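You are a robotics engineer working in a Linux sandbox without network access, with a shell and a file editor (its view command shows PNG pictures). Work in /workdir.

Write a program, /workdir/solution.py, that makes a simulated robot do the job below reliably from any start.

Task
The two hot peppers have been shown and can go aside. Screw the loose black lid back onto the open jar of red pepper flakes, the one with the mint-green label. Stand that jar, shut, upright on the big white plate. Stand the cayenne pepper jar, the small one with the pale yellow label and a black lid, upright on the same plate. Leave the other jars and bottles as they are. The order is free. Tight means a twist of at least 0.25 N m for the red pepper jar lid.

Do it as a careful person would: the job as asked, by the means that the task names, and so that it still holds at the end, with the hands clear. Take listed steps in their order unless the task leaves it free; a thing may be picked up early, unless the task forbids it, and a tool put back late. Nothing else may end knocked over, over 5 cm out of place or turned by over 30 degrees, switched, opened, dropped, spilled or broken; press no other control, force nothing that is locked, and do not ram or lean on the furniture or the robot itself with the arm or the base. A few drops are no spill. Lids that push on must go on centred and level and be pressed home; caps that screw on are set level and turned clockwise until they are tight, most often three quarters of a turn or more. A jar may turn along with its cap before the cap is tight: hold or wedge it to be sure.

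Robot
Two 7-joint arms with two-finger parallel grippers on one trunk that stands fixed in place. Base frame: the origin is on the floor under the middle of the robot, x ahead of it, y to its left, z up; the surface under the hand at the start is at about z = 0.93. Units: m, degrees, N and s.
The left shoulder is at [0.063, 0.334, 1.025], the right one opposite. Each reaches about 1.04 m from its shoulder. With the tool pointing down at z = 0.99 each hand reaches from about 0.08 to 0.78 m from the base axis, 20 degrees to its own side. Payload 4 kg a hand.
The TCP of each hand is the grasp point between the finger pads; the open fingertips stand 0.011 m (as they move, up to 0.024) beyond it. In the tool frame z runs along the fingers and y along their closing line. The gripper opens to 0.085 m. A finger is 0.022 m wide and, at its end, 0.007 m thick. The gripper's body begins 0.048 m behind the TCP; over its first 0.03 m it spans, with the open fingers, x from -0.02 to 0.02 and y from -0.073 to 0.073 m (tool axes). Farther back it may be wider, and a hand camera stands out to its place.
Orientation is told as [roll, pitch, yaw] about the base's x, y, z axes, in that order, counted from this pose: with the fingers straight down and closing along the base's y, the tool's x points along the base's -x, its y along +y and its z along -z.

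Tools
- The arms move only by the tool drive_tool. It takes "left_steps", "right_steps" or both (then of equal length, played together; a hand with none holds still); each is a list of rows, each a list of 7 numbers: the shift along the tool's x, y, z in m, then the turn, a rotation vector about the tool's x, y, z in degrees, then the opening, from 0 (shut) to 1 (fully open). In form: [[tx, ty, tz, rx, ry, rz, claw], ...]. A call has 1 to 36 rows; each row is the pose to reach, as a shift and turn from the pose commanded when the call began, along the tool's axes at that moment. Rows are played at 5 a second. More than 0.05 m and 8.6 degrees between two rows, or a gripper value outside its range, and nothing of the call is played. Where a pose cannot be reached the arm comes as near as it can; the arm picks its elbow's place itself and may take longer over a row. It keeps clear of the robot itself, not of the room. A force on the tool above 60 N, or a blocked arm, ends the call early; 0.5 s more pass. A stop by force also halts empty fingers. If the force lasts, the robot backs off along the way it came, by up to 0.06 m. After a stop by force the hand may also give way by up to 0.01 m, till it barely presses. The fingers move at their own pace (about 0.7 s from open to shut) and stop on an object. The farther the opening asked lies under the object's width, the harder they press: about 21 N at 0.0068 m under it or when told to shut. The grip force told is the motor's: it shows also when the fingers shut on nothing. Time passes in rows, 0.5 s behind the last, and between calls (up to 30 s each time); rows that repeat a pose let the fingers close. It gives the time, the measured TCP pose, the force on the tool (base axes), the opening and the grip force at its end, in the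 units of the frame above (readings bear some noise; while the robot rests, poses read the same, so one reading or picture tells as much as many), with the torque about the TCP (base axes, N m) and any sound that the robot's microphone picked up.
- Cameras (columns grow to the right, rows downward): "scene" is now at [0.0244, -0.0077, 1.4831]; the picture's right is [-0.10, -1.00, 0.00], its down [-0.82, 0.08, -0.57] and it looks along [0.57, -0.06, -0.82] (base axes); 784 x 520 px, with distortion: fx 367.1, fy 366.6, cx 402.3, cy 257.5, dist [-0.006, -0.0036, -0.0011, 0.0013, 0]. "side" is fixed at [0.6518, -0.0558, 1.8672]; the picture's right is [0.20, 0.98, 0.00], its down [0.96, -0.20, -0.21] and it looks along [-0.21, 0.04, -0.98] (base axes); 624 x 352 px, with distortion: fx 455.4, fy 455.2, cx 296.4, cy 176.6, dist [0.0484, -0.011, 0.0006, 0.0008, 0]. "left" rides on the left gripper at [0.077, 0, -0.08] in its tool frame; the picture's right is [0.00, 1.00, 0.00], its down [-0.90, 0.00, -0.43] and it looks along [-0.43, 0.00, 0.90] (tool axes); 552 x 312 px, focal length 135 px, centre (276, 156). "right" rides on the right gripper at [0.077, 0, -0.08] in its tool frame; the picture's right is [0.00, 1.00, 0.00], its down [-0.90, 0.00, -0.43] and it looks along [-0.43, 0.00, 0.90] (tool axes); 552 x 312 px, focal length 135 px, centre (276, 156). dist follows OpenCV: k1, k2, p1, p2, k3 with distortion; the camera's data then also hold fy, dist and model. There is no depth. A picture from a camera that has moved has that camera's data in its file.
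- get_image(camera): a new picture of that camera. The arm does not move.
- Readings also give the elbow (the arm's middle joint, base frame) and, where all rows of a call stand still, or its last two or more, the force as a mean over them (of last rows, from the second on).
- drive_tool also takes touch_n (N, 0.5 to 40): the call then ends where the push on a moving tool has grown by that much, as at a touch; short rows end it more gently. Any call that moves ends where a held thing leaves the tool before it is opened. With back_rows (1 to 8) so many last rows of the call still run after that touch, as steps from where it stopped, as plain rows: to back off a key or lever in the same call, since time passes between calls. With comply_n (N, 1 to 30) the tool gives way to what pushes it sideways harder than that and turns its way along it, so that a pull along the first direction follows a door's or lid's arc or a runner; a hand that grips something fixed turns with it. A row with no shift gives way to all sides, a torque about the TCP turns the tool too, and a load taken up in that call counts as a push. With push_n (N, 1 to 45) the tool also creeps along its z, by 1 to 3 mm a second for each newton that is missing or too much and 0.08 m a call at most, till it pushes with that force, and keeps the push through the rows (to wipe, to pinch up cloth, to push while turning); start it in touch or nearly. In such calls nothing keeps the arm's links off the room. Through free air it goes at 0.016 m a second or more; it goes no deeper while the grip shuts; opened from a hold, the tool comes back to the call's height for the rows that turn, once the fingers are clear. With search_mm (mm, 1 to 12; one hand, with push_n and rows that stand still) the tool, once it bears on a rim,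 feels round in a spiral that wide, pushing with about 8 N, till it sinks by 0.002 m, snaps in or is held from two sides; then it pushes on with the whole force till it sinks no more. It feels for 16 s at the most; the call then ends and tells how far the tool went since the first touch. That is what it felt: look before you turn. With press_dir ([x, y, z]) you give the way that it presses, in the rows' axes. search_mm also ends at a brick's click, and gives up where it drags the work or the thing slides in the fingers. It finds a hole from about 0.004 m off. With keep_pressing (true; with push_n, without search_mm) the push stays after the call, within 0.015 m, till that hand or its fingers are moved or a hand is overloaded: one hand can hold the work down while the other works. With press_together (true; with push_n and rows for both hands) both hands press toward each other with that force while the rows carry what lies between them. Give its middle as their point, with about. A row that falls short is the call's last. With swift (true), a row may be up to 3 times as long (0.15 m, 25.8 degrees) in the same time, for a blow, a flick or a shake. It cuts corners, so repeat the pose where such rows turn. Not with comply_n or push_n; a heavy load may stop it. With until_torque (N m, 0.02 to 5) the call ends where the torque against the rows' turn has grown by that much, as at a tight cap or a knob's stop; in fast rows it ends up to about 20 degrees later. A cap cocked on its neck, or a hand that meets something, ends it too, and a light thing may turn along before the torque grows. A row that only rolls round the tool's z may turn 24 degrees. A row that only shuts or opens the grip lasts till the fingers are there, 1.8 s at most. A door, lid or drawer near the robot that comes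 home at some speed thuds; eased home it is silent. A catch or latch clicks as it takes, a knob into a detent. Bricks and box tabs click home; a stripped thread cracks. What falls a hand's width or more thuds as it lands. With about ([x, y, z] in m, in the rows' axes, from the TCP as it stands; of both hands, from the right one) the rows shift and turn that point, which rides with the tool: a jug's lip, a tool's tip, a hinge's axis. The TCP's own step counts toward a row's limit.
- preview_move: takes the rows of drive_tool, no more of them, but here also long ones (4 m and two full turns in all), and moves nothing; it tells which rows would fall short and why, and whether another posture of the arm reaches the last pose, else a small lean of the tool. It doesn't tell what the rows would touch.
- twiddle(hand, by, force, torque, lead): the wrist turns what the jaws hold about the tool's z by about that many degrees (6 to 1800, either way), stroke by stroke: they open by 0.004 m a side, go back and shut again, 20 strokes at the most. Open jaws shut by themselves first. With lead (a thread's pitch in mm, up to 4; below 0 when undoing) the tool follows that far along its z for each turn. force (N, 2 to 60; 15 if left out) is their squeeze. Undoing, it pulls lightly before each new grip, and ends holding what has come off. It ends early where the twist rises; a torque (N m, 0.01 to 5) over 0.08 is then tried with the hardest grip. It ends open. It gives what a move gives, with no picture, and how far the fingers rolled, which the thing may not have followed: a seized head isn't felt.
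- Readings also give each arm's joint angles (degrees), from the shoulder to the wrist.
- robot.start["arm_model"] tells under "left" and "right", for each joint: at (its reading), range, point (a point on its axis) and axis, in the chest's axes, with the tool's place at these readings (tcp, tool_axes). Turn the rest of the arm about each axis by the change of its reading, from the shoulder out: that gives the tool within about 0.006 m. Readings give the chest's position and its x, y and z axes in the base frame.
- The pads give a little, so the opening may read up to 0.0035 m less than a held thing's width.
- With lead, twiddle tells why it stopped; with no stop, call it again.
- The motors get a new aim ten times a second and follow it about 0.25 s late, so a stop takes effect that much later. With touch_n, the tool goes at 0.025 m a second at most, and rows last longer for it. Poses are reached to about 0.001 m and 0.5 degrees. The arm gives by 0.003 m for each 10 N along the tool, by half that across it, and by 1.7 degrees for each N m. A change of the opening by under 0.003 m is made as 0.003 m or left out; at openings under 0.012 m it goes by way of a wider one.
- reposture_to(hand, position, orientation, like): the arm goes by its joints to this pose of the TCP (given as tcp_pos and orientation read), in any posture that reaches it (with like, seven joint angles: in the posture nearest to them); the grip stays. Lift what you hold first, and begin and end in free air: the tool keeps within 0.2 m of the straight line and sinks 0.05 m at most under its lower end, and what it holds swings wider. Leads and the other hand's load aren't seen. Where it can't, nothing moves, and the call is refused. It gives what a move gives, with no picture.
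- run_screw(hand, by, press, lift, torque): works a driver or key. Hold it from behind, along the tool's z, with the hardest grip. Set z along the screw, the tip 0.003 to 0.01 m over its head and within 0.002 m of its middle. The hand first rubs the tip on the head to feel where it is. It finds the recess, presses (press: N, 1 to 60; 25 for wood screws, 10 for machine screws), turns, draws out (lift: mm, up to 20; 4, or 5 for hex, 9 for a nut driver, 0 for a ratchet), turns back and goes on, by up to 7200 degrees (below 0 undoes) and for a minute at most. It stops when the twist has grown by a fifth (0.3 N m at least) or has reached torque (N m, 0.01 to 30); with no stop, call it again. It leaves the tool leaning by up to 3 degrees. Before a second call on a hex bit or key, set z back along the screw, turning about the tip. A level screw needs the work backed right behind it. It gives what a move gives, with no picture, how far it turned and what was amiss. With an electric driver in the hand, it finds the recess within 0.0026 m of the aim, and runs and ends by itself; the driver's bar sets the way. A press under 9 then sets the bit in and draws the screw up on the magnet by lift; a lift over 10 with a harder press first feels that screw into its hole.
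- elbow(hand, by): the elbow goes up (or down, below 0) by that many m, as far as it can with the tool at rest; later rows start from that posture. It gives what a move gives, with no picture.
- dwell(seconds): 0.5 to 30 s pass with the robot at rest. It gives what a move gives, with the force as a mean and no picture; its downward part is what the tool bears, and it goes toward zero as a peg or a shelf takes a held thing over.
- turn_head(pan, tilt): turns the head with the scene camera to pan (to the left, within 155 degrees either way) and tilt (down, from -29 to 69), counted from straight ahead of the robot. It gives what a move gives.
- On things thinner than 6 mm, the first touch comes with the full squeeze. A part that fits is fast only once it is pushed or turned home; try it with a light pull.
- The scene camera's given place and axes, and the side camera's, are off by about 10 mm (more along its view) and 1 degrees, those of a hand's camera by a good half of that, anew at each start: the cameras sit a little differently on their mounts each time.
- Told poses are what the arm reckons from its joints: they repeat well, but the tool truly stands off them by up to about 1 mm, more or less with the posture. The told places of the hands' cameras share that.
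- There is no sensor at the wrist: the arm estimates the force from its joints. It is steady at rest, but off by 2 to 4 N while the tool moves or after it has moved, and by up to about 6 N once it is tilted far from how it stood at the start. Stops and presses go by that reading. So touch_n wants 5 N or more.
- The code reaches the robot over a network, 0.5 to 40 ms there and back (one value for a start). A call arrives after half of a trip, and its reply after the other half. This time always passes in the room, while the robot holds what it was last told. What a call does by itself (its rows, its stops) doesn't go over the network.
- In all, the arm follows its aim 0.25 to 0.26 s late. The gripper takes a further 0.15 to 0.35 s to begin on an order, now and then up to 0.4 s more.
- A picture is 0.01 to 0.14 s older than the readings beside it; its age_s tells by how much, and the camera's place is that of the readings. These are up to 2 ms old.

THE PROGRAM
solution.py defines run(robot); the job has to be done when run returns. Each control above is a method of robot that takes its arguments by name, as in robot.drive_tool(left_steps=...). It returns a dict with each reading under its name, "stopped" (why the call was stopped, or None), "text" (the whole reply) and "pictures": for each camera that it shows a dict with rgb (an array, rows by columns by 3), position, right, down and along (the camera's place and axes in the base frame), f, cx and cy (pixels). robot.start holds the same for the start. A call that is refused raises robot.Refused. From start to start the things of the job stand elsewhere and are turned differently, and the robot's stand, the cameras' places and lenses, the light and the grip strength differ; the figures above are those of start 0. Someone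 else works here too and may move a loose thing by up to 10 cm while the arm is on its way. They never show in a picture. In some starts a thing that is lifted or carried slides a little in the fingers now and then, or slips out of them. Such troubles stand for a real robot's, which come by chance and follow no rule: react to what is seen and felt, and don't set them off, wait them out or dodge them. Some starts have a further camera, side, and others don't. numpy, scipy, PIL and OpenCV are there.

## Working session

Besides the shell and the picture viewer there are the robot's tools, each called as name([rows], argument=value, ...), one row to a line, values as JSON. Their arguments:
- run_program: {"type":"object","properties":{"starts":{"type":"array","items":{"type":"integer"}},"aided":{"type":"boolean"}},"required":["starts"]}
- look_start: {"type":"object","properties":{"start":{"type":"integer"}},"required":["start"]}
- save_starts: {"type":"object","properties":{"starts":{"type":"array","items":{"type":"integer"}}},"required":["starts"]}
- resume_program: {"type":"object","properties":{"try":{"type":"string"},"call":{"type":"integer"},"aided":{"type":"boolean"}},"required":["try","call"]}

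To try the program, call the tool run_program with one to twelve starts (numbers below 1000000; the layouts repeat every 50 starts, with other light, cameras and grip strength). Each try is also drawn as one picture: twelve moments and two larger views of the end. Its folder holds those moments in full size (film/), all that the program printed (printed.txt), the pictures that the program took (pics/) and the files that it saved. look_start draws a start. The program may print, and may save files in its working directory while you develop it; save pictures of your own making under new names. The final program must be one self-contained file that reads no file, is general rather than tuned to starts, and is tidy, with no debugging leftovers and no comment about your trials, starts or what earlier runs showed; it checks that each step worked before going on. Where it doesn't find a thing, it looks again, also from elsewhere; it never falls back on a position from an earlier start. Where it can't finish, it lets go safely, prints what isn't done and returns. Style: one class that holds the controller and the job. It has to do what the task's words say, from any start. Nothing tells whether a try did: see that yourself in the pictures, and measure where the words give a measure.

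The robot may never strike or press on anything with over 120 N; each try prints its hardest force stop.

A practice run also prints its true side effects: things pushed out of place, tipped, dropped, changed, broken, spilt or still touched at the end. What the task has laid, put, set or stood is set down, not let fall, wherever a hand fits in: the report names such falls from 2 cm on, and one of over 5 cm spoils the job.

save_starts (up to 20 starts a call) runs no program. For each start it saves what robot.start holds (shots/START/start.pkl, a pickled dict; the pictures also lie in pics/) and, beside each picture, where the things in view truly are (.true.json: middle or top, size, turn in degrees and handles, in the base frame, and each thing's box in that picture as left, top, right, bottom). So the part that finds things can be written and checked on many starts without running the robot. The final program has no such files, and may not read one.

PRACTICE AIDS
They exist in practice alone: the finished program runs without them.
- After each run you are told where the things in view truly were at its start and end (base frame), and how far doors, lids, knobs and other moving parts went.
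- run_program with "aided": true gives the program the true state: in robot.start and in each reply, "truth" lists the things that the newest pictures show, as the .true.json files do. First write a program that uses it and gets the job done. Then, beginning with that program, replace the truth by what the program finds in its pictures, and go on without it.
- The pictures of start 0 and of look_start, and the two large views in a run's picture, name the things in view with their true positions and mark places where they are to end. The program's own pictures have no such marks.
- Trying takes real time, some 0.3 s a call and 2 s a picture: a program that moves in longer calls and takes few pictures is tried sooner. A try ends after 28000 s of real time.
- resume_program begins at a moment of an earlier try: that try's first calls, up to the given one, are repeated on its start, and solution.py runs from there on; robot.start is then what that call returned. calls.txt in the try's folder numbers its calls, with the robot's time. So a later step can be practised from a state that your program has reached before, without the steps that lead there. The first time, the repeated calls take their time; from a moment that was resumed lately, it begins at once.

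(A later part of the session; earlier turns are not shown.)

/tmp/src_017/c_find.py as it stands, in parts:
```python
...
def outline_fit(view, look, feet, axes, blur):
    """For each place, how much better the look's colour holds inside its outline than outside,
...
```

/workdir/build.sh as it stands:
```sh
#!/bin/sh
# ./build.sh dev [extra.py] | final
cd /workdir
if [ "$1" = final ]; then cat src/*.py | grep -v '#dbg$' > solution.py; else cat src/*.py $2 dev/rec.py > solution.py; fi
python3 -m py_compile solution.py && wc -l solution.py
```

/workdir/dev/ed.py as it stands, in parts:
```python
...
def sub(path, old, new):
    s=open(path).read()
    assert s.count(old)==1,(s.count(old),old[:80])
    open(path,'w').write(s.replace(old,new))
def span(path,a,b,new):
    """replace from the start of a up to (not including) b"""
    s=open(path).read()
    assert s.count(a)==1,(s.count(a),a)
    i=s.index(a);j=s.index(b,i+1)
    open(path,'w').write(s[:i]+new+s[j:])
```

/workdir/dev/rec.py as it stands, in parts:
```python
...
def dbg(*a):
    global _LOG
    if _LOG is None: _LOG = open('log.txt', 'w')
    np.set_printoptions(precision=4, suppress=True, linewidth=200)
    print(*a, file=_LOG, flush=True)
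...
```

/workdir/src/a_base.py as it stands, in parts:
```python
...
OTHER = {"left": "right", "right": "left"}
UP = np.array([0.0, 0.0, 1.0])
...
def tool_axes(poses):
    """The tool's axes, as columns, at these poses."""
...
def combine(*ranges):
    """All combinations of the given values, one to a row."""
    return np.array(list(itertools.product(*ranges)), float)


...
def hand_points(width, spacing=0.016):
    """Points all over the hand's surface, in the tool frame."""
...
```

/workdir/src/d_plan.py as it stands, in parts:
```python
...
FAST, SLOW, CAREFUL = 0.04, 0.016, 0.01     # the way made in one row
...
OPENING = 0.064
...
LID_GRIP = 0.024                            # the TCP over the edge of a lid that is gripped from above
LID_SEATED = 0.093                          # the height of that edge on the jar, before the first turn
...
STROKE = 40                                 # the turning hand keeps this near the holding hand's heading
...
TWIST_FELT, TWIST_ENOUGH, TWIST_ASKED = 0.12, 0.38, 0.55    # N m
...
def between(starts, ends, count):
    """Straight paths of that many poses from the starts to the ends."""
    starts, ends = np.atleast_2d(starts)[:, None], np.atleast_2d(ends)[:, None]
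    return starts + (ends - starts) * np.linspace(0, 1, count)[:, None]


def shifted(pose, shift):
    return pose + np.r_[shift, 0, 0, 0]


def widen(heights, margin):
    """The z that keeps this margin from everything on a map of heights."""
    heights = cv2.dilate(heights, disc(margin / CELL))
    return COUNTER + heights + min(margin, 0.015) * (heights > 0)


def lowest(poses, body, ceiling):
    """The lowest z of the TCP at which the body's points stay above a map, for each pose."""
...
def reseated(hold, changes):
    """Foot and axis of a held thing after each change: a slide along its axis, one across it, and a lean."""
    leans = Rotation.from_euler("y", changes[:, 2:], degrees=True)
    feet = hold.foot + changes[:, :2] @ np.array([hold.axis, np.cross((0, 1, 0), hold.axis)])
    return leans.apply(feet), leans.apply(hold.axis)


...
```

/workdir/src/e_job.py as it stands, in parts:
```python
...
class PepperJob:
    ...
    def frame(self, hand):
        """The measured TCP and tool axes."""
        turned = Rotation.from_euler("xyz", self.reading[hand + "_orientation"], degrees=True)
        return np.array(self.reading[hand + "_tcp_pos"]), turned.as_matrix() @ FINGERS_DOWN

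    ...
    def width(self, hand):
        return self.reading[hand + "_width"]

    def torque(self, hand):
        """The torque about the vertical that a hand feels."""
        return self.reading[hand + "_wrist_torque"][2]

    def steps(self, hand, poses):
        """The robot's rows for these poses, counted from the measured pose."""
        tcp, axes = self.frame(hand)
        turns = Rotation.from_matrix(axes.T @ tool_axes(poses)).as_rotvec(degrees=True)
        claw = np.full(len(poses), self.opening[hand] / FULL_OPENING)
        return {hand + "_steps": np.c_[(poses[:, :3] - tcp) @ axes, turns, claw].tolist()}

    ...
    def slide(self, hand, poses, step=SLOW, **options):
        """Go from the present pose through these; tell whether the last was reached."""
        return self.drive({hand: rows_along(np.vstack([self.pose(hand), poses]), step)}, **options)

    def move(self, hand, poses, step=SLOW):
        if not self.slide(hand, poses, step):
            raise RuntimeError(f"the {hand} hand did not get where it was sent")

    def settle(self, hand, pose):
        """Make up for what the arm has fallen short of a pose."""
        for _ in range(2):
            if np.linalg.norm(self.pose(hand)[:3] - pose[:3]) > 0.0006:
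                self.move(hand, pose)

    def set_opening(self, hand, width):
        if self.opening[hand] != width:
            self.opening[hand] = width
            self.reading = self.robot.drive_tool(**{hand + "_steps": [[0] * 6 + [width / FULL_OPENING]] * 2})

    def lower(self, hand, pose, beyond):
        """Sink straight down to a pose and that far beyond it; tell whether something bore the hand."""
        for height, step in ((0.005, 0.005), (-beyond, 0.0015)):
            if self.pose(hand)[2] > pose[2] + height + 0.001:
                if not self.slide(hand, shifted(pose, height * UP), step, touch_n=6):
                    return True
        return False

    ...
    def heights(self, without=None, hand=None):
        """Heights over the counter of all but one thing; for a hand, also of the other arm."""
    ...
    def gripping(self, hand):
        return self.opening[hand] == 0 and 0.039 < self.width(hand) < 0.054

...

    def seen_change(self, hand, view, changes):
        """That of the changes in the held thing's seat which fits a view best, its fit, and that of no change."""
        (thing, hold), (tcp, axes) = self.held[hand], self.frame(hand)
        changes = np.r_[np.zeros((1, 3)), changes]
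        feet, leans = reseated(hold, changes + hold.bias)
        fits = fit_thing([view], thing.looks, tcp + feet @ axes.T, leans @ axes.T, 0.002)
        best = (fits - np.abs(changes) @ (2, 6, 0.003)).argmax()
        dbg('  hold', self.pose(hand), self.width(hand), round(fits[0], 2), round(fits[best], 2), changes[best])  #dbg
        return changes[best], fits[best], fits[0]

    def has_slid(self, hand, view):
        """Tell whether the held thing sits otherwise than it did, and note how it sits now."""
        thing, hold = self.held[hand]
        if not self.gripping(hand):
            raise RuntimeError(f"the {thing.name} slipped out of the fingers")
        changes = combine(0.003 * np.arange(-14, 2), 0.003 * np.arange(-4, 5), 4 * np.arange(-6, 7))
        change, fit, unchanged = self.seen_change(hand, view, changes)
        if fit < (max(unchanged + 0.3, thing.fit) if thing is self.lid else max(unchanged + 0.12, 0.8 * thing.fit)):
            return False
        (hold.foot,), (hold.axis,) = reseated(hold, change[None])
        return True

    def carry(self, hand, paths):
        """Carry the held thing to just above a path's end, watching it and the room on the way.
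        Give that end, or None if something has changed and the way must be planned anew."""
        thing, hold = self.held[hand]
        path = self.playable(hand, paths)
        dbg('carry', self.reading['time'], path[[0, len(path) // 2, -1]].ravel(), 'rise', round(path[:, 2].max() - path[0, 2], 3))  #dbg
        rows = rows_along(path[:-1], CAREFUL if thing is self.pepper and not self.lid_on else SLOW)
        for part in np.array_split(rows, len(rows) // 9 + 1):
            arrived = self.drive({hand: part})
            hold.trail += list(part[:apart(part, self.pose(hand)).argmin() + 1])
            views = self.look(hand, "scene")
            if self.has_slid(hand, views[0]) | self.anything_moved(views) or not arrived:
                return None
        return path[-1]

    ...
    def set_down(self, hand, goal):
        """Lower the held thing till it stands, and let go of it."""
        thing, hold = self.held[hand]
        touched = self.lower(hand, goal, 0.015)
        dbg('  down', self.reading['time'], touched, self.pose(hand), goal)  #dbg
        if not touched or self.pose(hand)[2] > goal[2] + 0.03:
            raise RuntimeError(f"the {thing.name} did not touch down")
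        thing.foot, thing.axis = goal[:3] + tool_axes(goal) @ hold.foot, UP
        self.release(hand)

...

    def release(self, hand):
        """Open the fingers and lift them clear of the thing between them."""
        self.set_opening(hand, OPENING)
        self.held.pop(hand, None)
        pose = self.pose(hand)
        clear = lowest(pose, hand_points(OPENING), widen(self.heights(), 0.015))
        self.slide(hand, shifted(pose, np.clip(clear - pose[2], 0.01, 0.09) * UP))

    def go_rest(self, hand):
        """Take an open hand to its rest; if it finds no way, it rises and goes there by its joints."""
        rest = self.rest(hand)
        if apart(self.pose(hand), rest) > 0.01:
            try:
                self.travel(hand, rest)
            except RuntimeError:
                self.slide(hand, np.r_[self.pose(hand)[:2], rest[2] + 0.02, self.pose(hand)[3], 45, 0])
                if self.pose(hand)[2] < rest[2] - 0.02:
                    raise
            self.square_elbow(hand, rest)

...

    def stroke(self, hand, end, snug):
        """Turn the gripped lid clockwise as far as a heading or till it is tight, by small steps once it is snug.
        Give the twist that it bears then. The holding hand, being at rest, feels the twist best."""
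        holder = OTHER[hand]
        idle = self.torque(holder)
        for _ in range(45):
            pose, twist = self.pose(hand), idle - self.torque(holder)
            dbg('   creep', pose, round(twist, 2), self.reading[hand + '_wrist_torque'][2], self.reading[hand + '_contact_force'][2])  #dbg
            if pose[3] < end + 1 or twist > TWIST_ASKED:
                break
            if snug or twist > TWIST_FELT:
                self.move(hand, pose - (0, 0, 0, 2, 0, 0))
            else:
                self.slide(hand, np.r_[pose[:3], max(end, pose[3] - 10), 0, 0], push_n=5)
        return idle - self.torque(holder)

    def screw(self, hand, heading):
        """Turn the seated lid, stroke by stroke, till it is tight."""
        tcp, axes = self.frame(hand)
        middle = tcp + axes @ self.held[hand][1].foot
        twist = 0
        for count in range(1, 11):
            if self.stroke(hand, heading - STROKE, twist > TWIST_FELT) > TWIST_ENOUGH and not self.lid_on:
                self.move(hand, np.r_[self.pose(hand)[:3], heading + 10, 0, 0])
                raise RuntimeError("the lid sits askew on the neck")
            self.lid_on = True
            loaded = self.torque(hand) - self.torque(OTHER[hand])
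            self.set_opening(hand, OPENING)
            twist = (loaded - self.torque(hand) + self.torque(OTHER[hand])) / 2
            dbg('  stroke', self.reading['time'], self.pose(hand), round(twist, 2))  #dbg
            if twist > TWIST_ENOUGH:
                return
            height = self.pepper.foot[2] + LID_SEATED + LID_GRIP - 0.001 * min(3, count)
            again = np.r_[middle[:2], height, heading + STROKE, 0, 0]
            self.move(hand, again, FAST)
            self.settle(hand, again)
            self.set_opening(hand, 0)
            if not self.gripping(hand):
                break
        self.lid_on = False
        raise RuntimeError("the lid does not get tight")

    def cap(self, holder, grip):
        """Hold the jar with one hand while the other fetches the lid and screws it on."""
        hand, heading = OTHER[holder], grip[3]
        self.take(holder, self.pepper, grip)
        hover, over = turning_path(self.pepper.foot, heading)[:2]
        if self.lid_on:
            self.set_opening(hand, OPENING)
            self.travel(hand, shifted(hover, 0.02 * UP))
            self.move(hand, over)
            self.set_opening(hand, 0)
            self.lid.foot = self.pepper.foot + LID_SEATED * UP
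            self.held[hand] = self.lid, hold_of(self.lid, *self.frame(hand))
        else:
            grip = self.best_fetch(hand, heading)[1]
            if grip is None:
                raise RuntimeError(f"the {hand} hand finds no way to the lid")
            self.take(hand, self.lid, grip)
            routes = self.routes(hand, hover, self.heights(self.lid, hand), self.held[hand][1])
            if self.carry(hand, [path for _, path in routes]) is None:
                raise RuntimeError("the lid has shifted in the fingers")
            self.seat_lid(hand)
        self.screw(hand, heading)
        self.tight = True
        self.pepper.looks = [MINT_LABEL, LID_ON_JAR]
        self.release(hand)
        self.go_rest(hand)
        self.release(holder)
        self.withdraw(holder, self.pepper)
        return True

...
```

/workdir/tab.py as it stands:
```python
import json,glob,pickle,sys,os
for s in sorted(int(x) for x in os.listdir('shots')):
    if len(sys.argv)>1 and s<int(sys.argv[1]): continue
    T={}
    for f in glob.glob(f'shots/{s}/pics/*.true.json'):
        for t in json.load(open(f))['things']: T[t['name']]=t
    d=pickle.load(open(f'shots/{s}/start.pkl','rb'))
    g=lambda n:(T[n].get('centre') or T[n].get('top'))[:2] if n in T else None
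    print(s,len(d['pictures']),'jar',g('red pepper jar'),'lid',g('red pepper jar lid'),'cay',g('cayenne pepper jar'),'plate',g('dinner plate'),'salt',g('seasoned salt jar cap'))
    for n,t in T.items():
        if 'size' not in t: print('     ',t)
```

```bash
cd /workdir && for r in runs/019_start30[0137] runs/019_start31[01] ; do echo $r; grep -E 'creep|  stroke' $r/log.txt | sed 's/\[/ /g; s/\]/ /g' | awk '{ if ($1=="creep") printf "%d:%s/%s ", $5,$8,$9; else printf "=> %s\n",$NF }'; done | cut -c1-420
```

```text
runs/019_start300
-30:0.0/0.01 -40:0.15/0.0 -42:0.21/0.1 -43:0.11/0.05 -54:-0.03/0.12 -63:0.06/0.06 -70:0.12/-0.02 => 0.11
9:0.0/-0.08 0:0.18/0.01 -2:0.15/0.08 -4:0.14/0.04 -6:0.18/0.03 -8:0.16/0.02 -9:0.04/0.01 -19:0.0/-0.05 -29:-0.13/-0.02 -40:-0.04/-0.02 -50:-0.06/-0.03 -60:-0.08/-0.1 -69:-0.06/0.15 => 0.01
10:0.0/-0.07 0:0.05/0.07 -9:0.06/0.06 -19:0.15/0.07 -22:0.19/0.06 -23:0.26/0.06 -26:0.24/0.01 -27:0.26/-0.05 -29:0.26/0.04 -31:0.08/0.03 -41:0.08/0.06 -52:0.17/0.05 -53:0.16/-0.05 -55:0.15/-0.02 -58:0.22/-0.01 -59:0.2/-0.02 -61:0.12/0.05 -63:0.15/0.06 -65:0.1/0.06 -69:0.11/0.04 => 0.06
10:0.0/-0.02 0:0.0/-0.01 -9:0.17/-0.08 -11:0.23/-0.01 -13:0.22/-0.02 -15:0.08/0.0 -25:0.24/-0.13 -27:0.25/-0.02 -29:0.25/0.05 -31:0.2/0.17 -33:0.24/0.09 -35:0.3/0.13 -37:0.34/0.12 -39:0.52/0.15 -41:0.42/0.18 -43:0.4/0.21 -45:0.48/0.23 -47:0.44/0.2 -49:0.45/0.35 -51:0.56/0.29 => 0.4
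runs/019_start301
30:0.0/-0.06 20:0.0/-0.03 10:0.05/0.06 0:0.02/-0.1 -9:0.07/0.07 => 0.11
70:0.0/-0.08 59:-0.05/-0.01 50:0.0/0.03 40:0.0/-0.05 30:0.0/0.04 20:0.02/-0.06 9:0.06/-0.02 0:-0.02/-0.09 -9:0.0/-0.03 => 0.0
70:0.0/-0.07 60:0.07/-0.09 49:0.01/-0.04 40:0.0/0.08 29:0.06/-0.16 19:0.02/-0.08 10:0.22/-0.01 8:0.17/0.1 6:0.19/0.0 4:0.13/-0.08 2:0.08/0.05 -7:0.08/-0.06 -9:-0.03/-0.08 => 0.02
70:0.0/-0.16 60:0.18/0.02 58:0.1/0.11 47:0.25/-0.08 46:0.29/0.09 44:0.23/-0.01 41:0.15/-0.08 39:0.21/-0.02 38:0.17/0.06 36:0.11/0.04 26:0.17/0.02 24:0.28/-0.01 22:0.29/0.06 20:0.31/0.19 18:0.23/0.07 16:0.27/0.17 14:0.46/0.31 12:0.42/0.22 10:0.47/0.22 8:0.57/0.23 => 0.3
69:0.0/-0.05 68:0.4/0.36 66:0.51/0.41 64:0.58/0.43 => 0.56
runs/019_start303
75:0.0/0.2 65:-0.04/0.3 55:-0.09/0.11 45:-0.13/0.35 35:-0.03/0.13 => -0.05
114:0.0/0.13 104:0.12/0.14 95:0.12/0.21 85:0.11/0.16 75:0.13/0.1 73:0.08/0.25 63:0.11/0.22 53:0.13/0.25 51:0.08/0.09 41:0.07/0.23 35:0.17/0.23 => 0.06
115:0.0/0.18 105:-0.02/0.18 95:0.04/0.21 85:-0.04/0.19 75:-0.03/0.17 65:0.15/0.14 63:0.14/0.2 61:0.18/0.23 59:0.25/0.27 57:0.24/0.17 55:0.08/0.15 45:0.1/0.28 35:0.14/0.35 => 0.03
114:0.0/0.02 105:0.04/0.08 94:-0.01/0.14 85:-0.02/0.07 74:0.08/0.23 65:0.2/0.31 63:0.21/0.33 61:0.17/0.46 59:0.22/0.46 57:0.2/0.42 55:0.25/0.47 53:0.17/0.55 51:0.22/0.64 49:0.39/0.55 47:0.31/0.63 45:0.3/0.53 44:0.34/0.53 42:0.57/0.75 => 0.81
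runs/019_start307
-14:0.0/0.22 -24:0.12/0.31 -34:0.12/0.22 -44:0.57/0.26 75:0.0/0.11 65:-0.05/0.25 55:-0.02/0.26 45:-0.06/0.09 35:-0.05/0.18 => 0.04
115:0.0/0.14 105:0.11/0.29 95:0.14/0.25 93:0.06/0.17 83:0.1/0.24 73:-0.06/0.17 63:-0.03/0.23 53:-0.05/0.28 43:-0.1/0.2 35:-0.07/0.2 => 0.04
115:0.0/0.15 105:0.1/0.26 95:0.2/0.21 93:0.14/0.39 91:0.0/0.22 81:-0.01/0.19 71:-0.02/0.23 61:0.01/0.11 51:0.0/0.26 41:-0.06/0.25 35:-0.13/0.26 => -0.06
114:0.0/0.23 105:0.0/0.21 95:-0.16/0.31 85:-0.03/0.23 75:0.03/0.18 65:-0.05/0.28 54:-0.13/0.2 45:0.06/0.31 35:0.09/0.26 => 0.05
114:0.0/0.22 105:0.29/0.4 103:0.35/0.47 101:0.44/0.49 99:0.48/0.45 97:0.6/0.31 => 0.29
115:0.0/0.16 113:0.41/0.54 111:0.46/0.59 109:0.48/0.52 107:0.57/0.63 => 0.34
115:0.0/0.16 113:0.37/0.58 111:0.38/0.62 109:0.39/0.71 107:0.39/0.61 106:0.48/0.7 104:0.57/0.8 => 0.75
runs/019_start310
0:0.0/0.14 -9:0.17/0.17 -11:0.13/0.1 -13:0.12/0.21 -23:0.11/0.25 -33:0.08/0.22 -40:0.09/0.12 => 0.05
40:0.0/0.22 30:0.03/0.25 20:0.02/0.38 10:0.05/0.21 0:0.05/0.24 -9:-0.03/0.14 -20:-0.05/0.17 -29:-0.09/0.19 -39:-0.09/0.11 => 0.05
40:0.0/0.07 30:0.02/-0.08 20:-0.07/0.1 10:0.03/0.31 0:0.07/0.28 -9:0.0/0.23 -19:-0.09/0.13 -29:0.05/0.33 -39:0.09/0.23 => 0.05
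39:0.0/0.11 30:0.04/0.27 20:0.16/0.19 18:0.18/0.14 15:0.17/0.19 14:0.19/0.09 12:0.2/0.2 10:0.2/0.06 7:0.19/0.13 5:0.16/0.13 4:0.17/0.08 1:0.15/0.12 0:0.14/0.05 -2:0.1/0.05 -11:0.28/0.39 -13:0.3/0.36 -15:0.33/0.54 -17:0.31/0.44 -19:0.4/0.6 -21:0.41/0.6 -23:0.45/0.6 -25:0.49/0.64 -27:0.51/0.74 -29:0.5/0.63 -30:0.46/0.62 -32:1.03/1.27 => 0.99
runs/019_start311
74:0.0/0.11 64:-0.03/0.17 54:-0.03/0.18 44:-0.05/0.15 35:-0.01/0.23 => 0.06
115:0.0/0.05 105:-0.07/0.2 95:-0.11/0.1 85:-0.05/0.08 75:-0.03/0.13 65:0.05/0.21 55:0.01/0.19 45:0.12/0.11 35:0.01/0.05 => 0.04
114:0.0/0.0 105:0.08/0.13 95:0.03/0.13 84:-0.06/0.07 75:-0.08/0.05 65:-0.07/0.08 55:-0.24/0.07 45:-0.27/0.11 35:-0.23/0.14 => 0.07
114:0.0/0.1 104:0.09/0.07 94:0.24/0.13 93:0.24/0.08 90:0.14/0.07 88:0.17/0.16 87:0.17/0.17 84:0.22/0.22 82:0.22/0.19 81:0.23/0.08 79:0.25/0.07 77:0.23/0.19 74:0.28/0.12 72:0.38/0.15 71:0.42/0.06 68:0.4/0.18 66:0.47/0.13 65:0.56/0.17 => 0.17
115:0.0/-0.05 113:0.3/0.26 111:0.29/0.19 109:0.36/0.35 107:0.41/0.38 105:0.45/0.51 103:0.39/0.52 101:0.47/0.59 99:0.58/0.56 => 0.45
```

```bash
cd /workdir && cat > /tmp/e1.py <<'EOF'
import sys;sys.path.insert(0,'dev')
from ed import *
span(E,"    def seen_change(","    def carry(",'''    def seen_change(self, hand, view, changes):
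        """That of the changes in the held thing's seat which fits a view best, and how much better than none."""
        (thing, hold), (tcp, axes) = self.held[hand], self.frame(hand)
        changes = np.r_[np.zeros((1, 3)), changes]
        feet, leans = reseated(hold, changes + hold.bias)
        shown = [outline_fit(view, look, tcp + feet @ axes.T, leans @ axes.T, 0.002) for look in thing.looks]
        fits = sum(np.maximum(fit, 0) * np.minimum(1, says / 0.3) for fit, says in shown)
        best = (fits - np.abs(changes) @ (3, 6, 0.006)).argmax()
        dbg('  hold', self.pose(hand), self.width(hand), round(fits[0], 2), round(fits[best], 2), changes[best])  #dbg
        return changes[best], fits[best] - fits[0]

    def has_slid(self, hand, view):
        """Tell whether the held thing sits otherwise than it did, and note how it sits now."""
        thing, hold = self.held[hand]
        if not self.gripping(hand):
            raise RuntimeError(f"the {thing.name} slipped out of the fingers")
        changes = combine(0.003 * np.arange(-12, 2), 0.003 * np.arange(-5, 6), 4 * np.arange(-6, 7))
        change, gain = self.seen_change(hand, view, changes)
        if gain < 0.28 or (np.abs(change) < (0.007, 0.005, 5)).all():
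            return False
        (hold.foot,), (hold.axis,) = reseated(hold, change[None])
        dbg('slid', change, round(gain, 2))  #dbg
        return True

''')
span(E,"    def release(","    def go_rest(",'''    def release(self, hand):
        """Open the fingers, draw them back from the thing between them as far as there is room, and lift them."""
        self.set_opening(hand, OPENING)
        thing, _ = self.held.pop(hand, (None, None))
        body, pose = hand_points(OPENING), self.pose(hand)
        backs = between(pose, shifted(pose, -0.045 * tool_axes(pose)[:, 2]), 10)[0]
        free = np.cumprod(lowest(backs, body, widen(self.heights(thing, hand), 0)) < backs[:, 2]).sum()
        if free > 1:
            self.slide(hand, backs[free - 1])
        pose = self.pose(hand)
        clear = lowest(pose, body, widen(self.heights(), 0.015))
        self.slide(hand, shifted(pose, np.clip(clear - pose[2], 0.01, 0.09) * UP))

''')
sub(E,"touched = self.lower(hand, goal, 0.015)","touched = self.lower(hand, goal, 0.03)")
span(E,"    def torque(","    def steps(",'''    def twist(self, hand):
        """The torque about the vertical between a hand and the other one, as the mean of what both feel."""
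        return (self.reading[hand + "_wrist_torque"][2] - self.reading[OTHER[hand] + "_wrist_torque"][2]) / 2

''')
span(E,"    def stroke(","    def cap(",'''    def stroke(self, hand, end, snug):
        """Turn the gripped lid clockwise as far as a heading, by small steps once it is snug.
        Tell whether it came to bear the full twist before that."""
        idle = self.twist(hand)
        for _ in range(60):
            pose, twist = self.pose(hand), self.twist(hand) - idle
            dbg('   creep', pose, round(twist, 2), self.reading[hand + '_wrist_torque'][2], self.reading[hand + '_contact_force'][2])  #dbg
            if pose[3] < end + 1 or twist > TWIST_ASKED:
                break
            if snug or twist > TWIST_FELT:
                self.move(hand, pose - (0, 0, 0, 1.5 if twist > TWIST_ENOUGH else 2.5, 0, 0))
            else:
                self.slide(hand, np.r_[pose[:3], max(end, pose[3] - 10), 0, 0], push_n=5)
        return twist > TWIST_ASKED

    def screw(self, hand, heading):
        """Turn the seated lid, stroke by stroke, till it is tight. What the twist drops by as the fingers open
        tells how much of it the lid has truly borne."""
        tcp, axes = self.frame(hand)
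        middle = tcp + axes @ self.held[hand][1].foot
        borne = 0
        for count in range(1, 11):
            full = self.stroke(hand, heading - STROKE, borne > TWIST_FELT)
            if full and not self.lid_on:
                self.move(hand, np.r_[self.pose(hand)[:3], heading + 10, 0, 0])
                raise RuntimeError("the lid sits askew on the neck")
            self.lid_on = True
            loaded = self.twist(hand)
            self.set_opening(hand, OPENING)
            borne = loaded - self.twist(hand)
            dbg('  stroke', self.reading['time'], self.pose(hand), round(borne, 2))  #dbg
            if full and borne > TWIST_ENOUGH:
                return
            height = self.pepper.foot[2] + LID_SEATED + LID_GRIP - 0.001 * min(3, count)
            again = np.r_[middle[:2], height, heading + STROKE, 0, 0]
            self.move(hand, again, FAST)
            self.settle(hand, again)
            self.set_opening(hand, 0)
            if not self.gripping(hand):
                break
        self.lid_on = False
        raise RuntimeError("the lid does not get tight")

''')
EOF
cat dev/ed.py; python3 /tmp/e1.py && grep -n "torque(" src/*.py; ./build.sh dev; python3 tab.py | head -60 | cut -c1-150
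```

```text
A,B,C,D,E='src/a_base.py','src/b_view.py','src/c_find.py','src/d_plan.py','src/e_job.py'
def sub(path, old, new):
    s=open(path).read()
    assert s.count(old)==1,(s.count(old),old[:80])
    open(path,'w').write(s.replace(old,new))
def span(path,a,b,new):
    """replace from the start of a up to (not including) b"""
    s=open(path).read()
    assert s.count(a)==1,(s.count(a),a)
    i=s.index(a);j=s.index(b,i+1)
    open(path,'w').write(s[:i]+new+s[j:])
1685 solution.py
0 4 jar [0.693, -0.058] lid [0.6, 0.08] cay [0.571, 0.178] plate [0.433, -0.205] salt [0.707, -0.215]
1 4 jar [0.782, 0.371] lid [0.6, 0.18] cay [0.656, 0.09] plate [0.456, -0.2] salt [0.707, -0.115]
2 4 jar [0.667, 0.052] lid [0.55, 0.13] cay [0.629, -0.072] plate [0.406, -0.098] salt [0.657, -0.165]
3 4 jar [0.692, 0.066] lid [0.55, 0.18] cay [0.671, 0.359] plate [0.462, -0.277] salt [0.657, -0.115]
4 4 jar [0.666, -0.019] lid [0.55, 0.13] cay [0.61, 0.26] plate [0.417, -0.254] salt [0.657, -0.165]
5 4 jar [0.635, 0.245] lid [0.55, 0.13] cay [0.686, 0.006] plate [0.345, -0.332] salt [0.657, -0.165]
6 4 jar [0.69, 0.074] lid [0.55, 0.13] cay [0.594, 0.223] plate [0.369, -0.146] salt [0.657, -0.165]
7 4 jar [0.638, 0.06] lid [0.55, 0.13] cay [0.568, 0.231] plate [0.385, -0.371] salt [0.657, -0.165]
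8 4 jar [0.642, 0.069] lid [0.55, 0.13] cay [0.773, 0.336] plate [0.416, -0.203] salt [0.657, -0.165]
9 4 jar [0.322, 0.037] lid None cay [0.538, 0.076] plate [0.862, 0.11] salt None
      {'name': 'grinder head', 'centre': [0.392, 0.216, 1.022], 'handles': [[0.392, 0.216, 1.014]], 'moves': 'turns', 'axis': [0.0, 0.0, 1.0], 'pivot'
10 4 jar [0.683, 0.172] lid [0.55, 0.18] cay [0.746, 0.338] plate [0.42, -0.044] salt [0.657, -0.115]
11 4 jar [0.709, 0.1] lid [0.55, 0.18] cay [0.7, 0.349] plate [0.369, -0.217] salt [0.657, -0.115]
12 4 jar [0.759, 0.353] lid [0.55, 0.18] cay [0.653, 0.1] plate [0.391, -0.191] salt [0.657, -0.115]
13 4 jar [0.654, -0.005] lid [0.55, 0.13] cay [0.585, 0.293] plate [0.348, 0.064] salt None
14 4 jar [0.862, 0.251] lid [0.6, 0.08] cay [0.726, 0.326] plate [0.437, -0.196] salt [0.707, -0.215]
15 4 jar [0.671, 0.257] lid [0.6, 0.13] cay [0.657, 0.035] plate [0.49, -0.371] salt [0.707, -0.165]
16 4 jar [0.643, -0.047] lid [0.55, 0.08] cay [0.604, 0.165] plate [0.399, -0.212] salt [0.657, -0.215]
17 4 jar [0.735, 0.357] lid [0.6, 0.18] cay [0.585, 0.298] plate [0.476, -0.174] salt [0.707, -0.115]
18 4 jar [0.953, 0.029] lid [0.6, 0.18] cay [0.752, 0.178] plate [0.452, -0.196] salt [0.707, -0.115]
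19 4 jar [0.698, 0.121] lid [0.55, 0.13] cay [0.795, 0.315] plate [0.436, -0.338] salt [0.657, -0.165]
20 4 jar [0.645, 0.081] lid [0.6, 0.18] cay [0.794, 0.407] plate [0.466, -0.203] salt [0.707, -0.115]
21 4 jar [0.724, 0.233] lid [0.55, 0.08] cay [0.624, 0.224] plate [0.4, -0.394] salt [0.657, -0.215]
22 4 jar [0.655, -0.089] lid [0.6, 0.13] cay [0.795, 0.373] plate [0.411, -0.225] salt [0.707, -0.165]
23 4 jar [0.565, 0.199] lid [0.55, 0.13] cay [0.763, 0.353] plate [0.421, -0.271] salt [0.657, -0.165]
24 4 jar [0.676, 0.041] lid [0.6, 0.18] cay [0.69, 0.21] plate [0.45, -0.272] salt [0.707, -0.115]
25 4 jar [0.616, 0.167] lid [0.55, 0.08] cay [0.548, -0.042] plate [0.411, -0.309] salt [0.657, -0.215]
26 4 jar [0.608, -0.115] lid [0.55, 0.08] cay [0.537, 0.236] plate [0.386, -0.239] salt [0.657, -0.215]
27 4 jar [0.705, 0.36] lid [0.55, 0.18] cay [0.658, -0.011] plate [0.43, -0.01] salt [0.657, -0.115]
28 4 jar [0.616, -0.009] lid [0.55, 0.13] cay [0.728, 0.351] plate [0.4, -0.356] salt [0.657, -0.165]
29 4 jar [0.616, 0.168] lid [0.55, 0.08] cay [0.643, -0.032] plate [0.472, -0.288] salt [0.657, -0.215]
30 4 jar [0.703, 0.131] lid [0.6, 0.08] cay [0.684, 0.277] plate [0.478, -0.149] salt [0.707, -0.215]
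31 4 jar [0.627, -0.028] lid [0.55, 0.13] cay [0.566, 0.28] plate [0.39, -0.374] salt [0.657, -0.165]
32 4 jar [0.657, 0.058] lid [0.55, 0.13] cay [0.654, -0.051] plate [0.384, -0.343] salt [0.657, -0.165]
33 4 jar [0.696, 0.04] lid [0.65, 0.13] cay [0.77, 0.0] plate [0.471, -0.119] salt [0.757, -0.165]
34 4 jar [0.671, 0.003] lid [0.55, 0.08] cay [0.637, 0.144] plate [0.436, -0.363] salt [0.657, -0.215]
35 4 jar [0.612, 0.109] lid [0.6, 0.18] cay [0.692, 0.023] plate [0.471, -0.133] salt [0.707, -0.115]
36 4 jar [0.677, -0.107] lid [0.6, 0.08] cay [0.747, -0.028] plate [0.418, -0.146] salt [0.707, -0.215]
37 4 jar [0.63, -0.017] lid [0.6, 0.08] cay [0.689, 0.246] plate [0.487, -0.36] salt [0.707, -0.215]
38 4 jar [0.673, 0.056] lid [0.55, 0.13] cay [0.788, 0.353] plate [0.395, -0.204] salt [0.657, -0.165]
39 4 jar [0.905, 0.3] lid [0.6, 0.13] cay [0.751, 0.31] plate [0.411, -0.114] salt [0.707, -0.165]
40 4 jar [0.66, -0.072] lid [0.55, 0.13] cay [0.724, 0.343] plate [0.386, -0.131] salt [0.657, -0.165]
41 4 jar [0.64, 0.068] lid [0.55, 0.08] cay [0.548, 0.165] plate [0.364, -0.336] salt [0.657, -0.215]
42 4 jar [0.618, 0.276] lid [0.55, 0.13] cay [0.674, -0.032] plate [0.387, -0.275] salt [0.657, -0.165]
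43 4 jar [0.677, 0.237] lid [0.6, 0.13] cay [0.861, 0.326] plate [0.458, -0.194] salt [0.707, -0.165]
44 4 jar [0.294, 0.038] lid None cay [0.603, -0.182] plate [0.787, 0.114] salt None
      {'name': 'grinder head', 'centre': [0.392, 0.216, 1.022], 'handles': [[0.392, 0.216, 1.014]], 'moves': 'turns', 'axis': [0.0, 0.0, 1.0], 'pivot'
45 4 jar [0.844, 0.302] lid [0.6, 0.13] cay [0.598, 0.231] plate [0.415, -0.321] salt [0.707, -0.165]
46 4 jar [0.676, 0.032] lid [0.55, 0.13] cay [0.64, 0.15] plate [0.405, -0.128] salt [0.657, -0.165]
47 4 jar [0.928, 0.0] lid [0.55, 0.13] cay [0.571, 0.253] plate [0.374, -0.278] salt [0.657, -0.165]
48 4 jar [0.616, 0.209] lid [0.55, 0.08] cay [0.604, 0.291] plate [0.374, -0.166] salt [0.657, -0.215]
49 4 jar [0.747, 0.284] lid [0.55, 0.08] cay [0.616, 0.224] plate [0.387, -0.332] salt [0.657, -0.215]
50 4 jar [0.693, -0.058] lid [0.6, 0.08] cay [0.571, 0.178] plate [0.433, -0.205] salt [0.707, -0.215]
51 4 jar [0.782, 0.371] lid [0.6, 0.18] cay [0.656, 0.09] plate [0.456, -0.2] salt [0.707, -0.115]
59 4 jar [0.322, 0.037] lid None cay [0.538, 0.076] plate [0.862, 0.11] salt None
      {'name': 'grinder head', 'centre': [0.392, 0.216, 1.022], 'handles': [[0.392, 0.216, 1.014]], 'moves': 'turns', 'axis': [0.0, 0.0, 1.0], 'pivot'
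68 4 jar [0.953, 0.029] lid [0.6, 0.18] cay [0.752, 0.178] plate [0.452, -0.196] salt [0.707, -0.115]
109 4 jar [0.322, 0.037] lid None cay [0.538, 0.076] plate [0.862, 0.11] salt None
      {'name': 'grinder head', 'centre': [0.392, 0.216, 1.022], 'handles': [[0.392, 0.216, 1.014]], 'moves': 'turns', 'axis': [0.0, 0.0, 1.0], 'pivot'
118 4 jar [0.953, 0.029] lid [0.6, 0.18] cay [0.752, 0.178] plate [0.452, -0.196] salt [0.707, -0.115]
```

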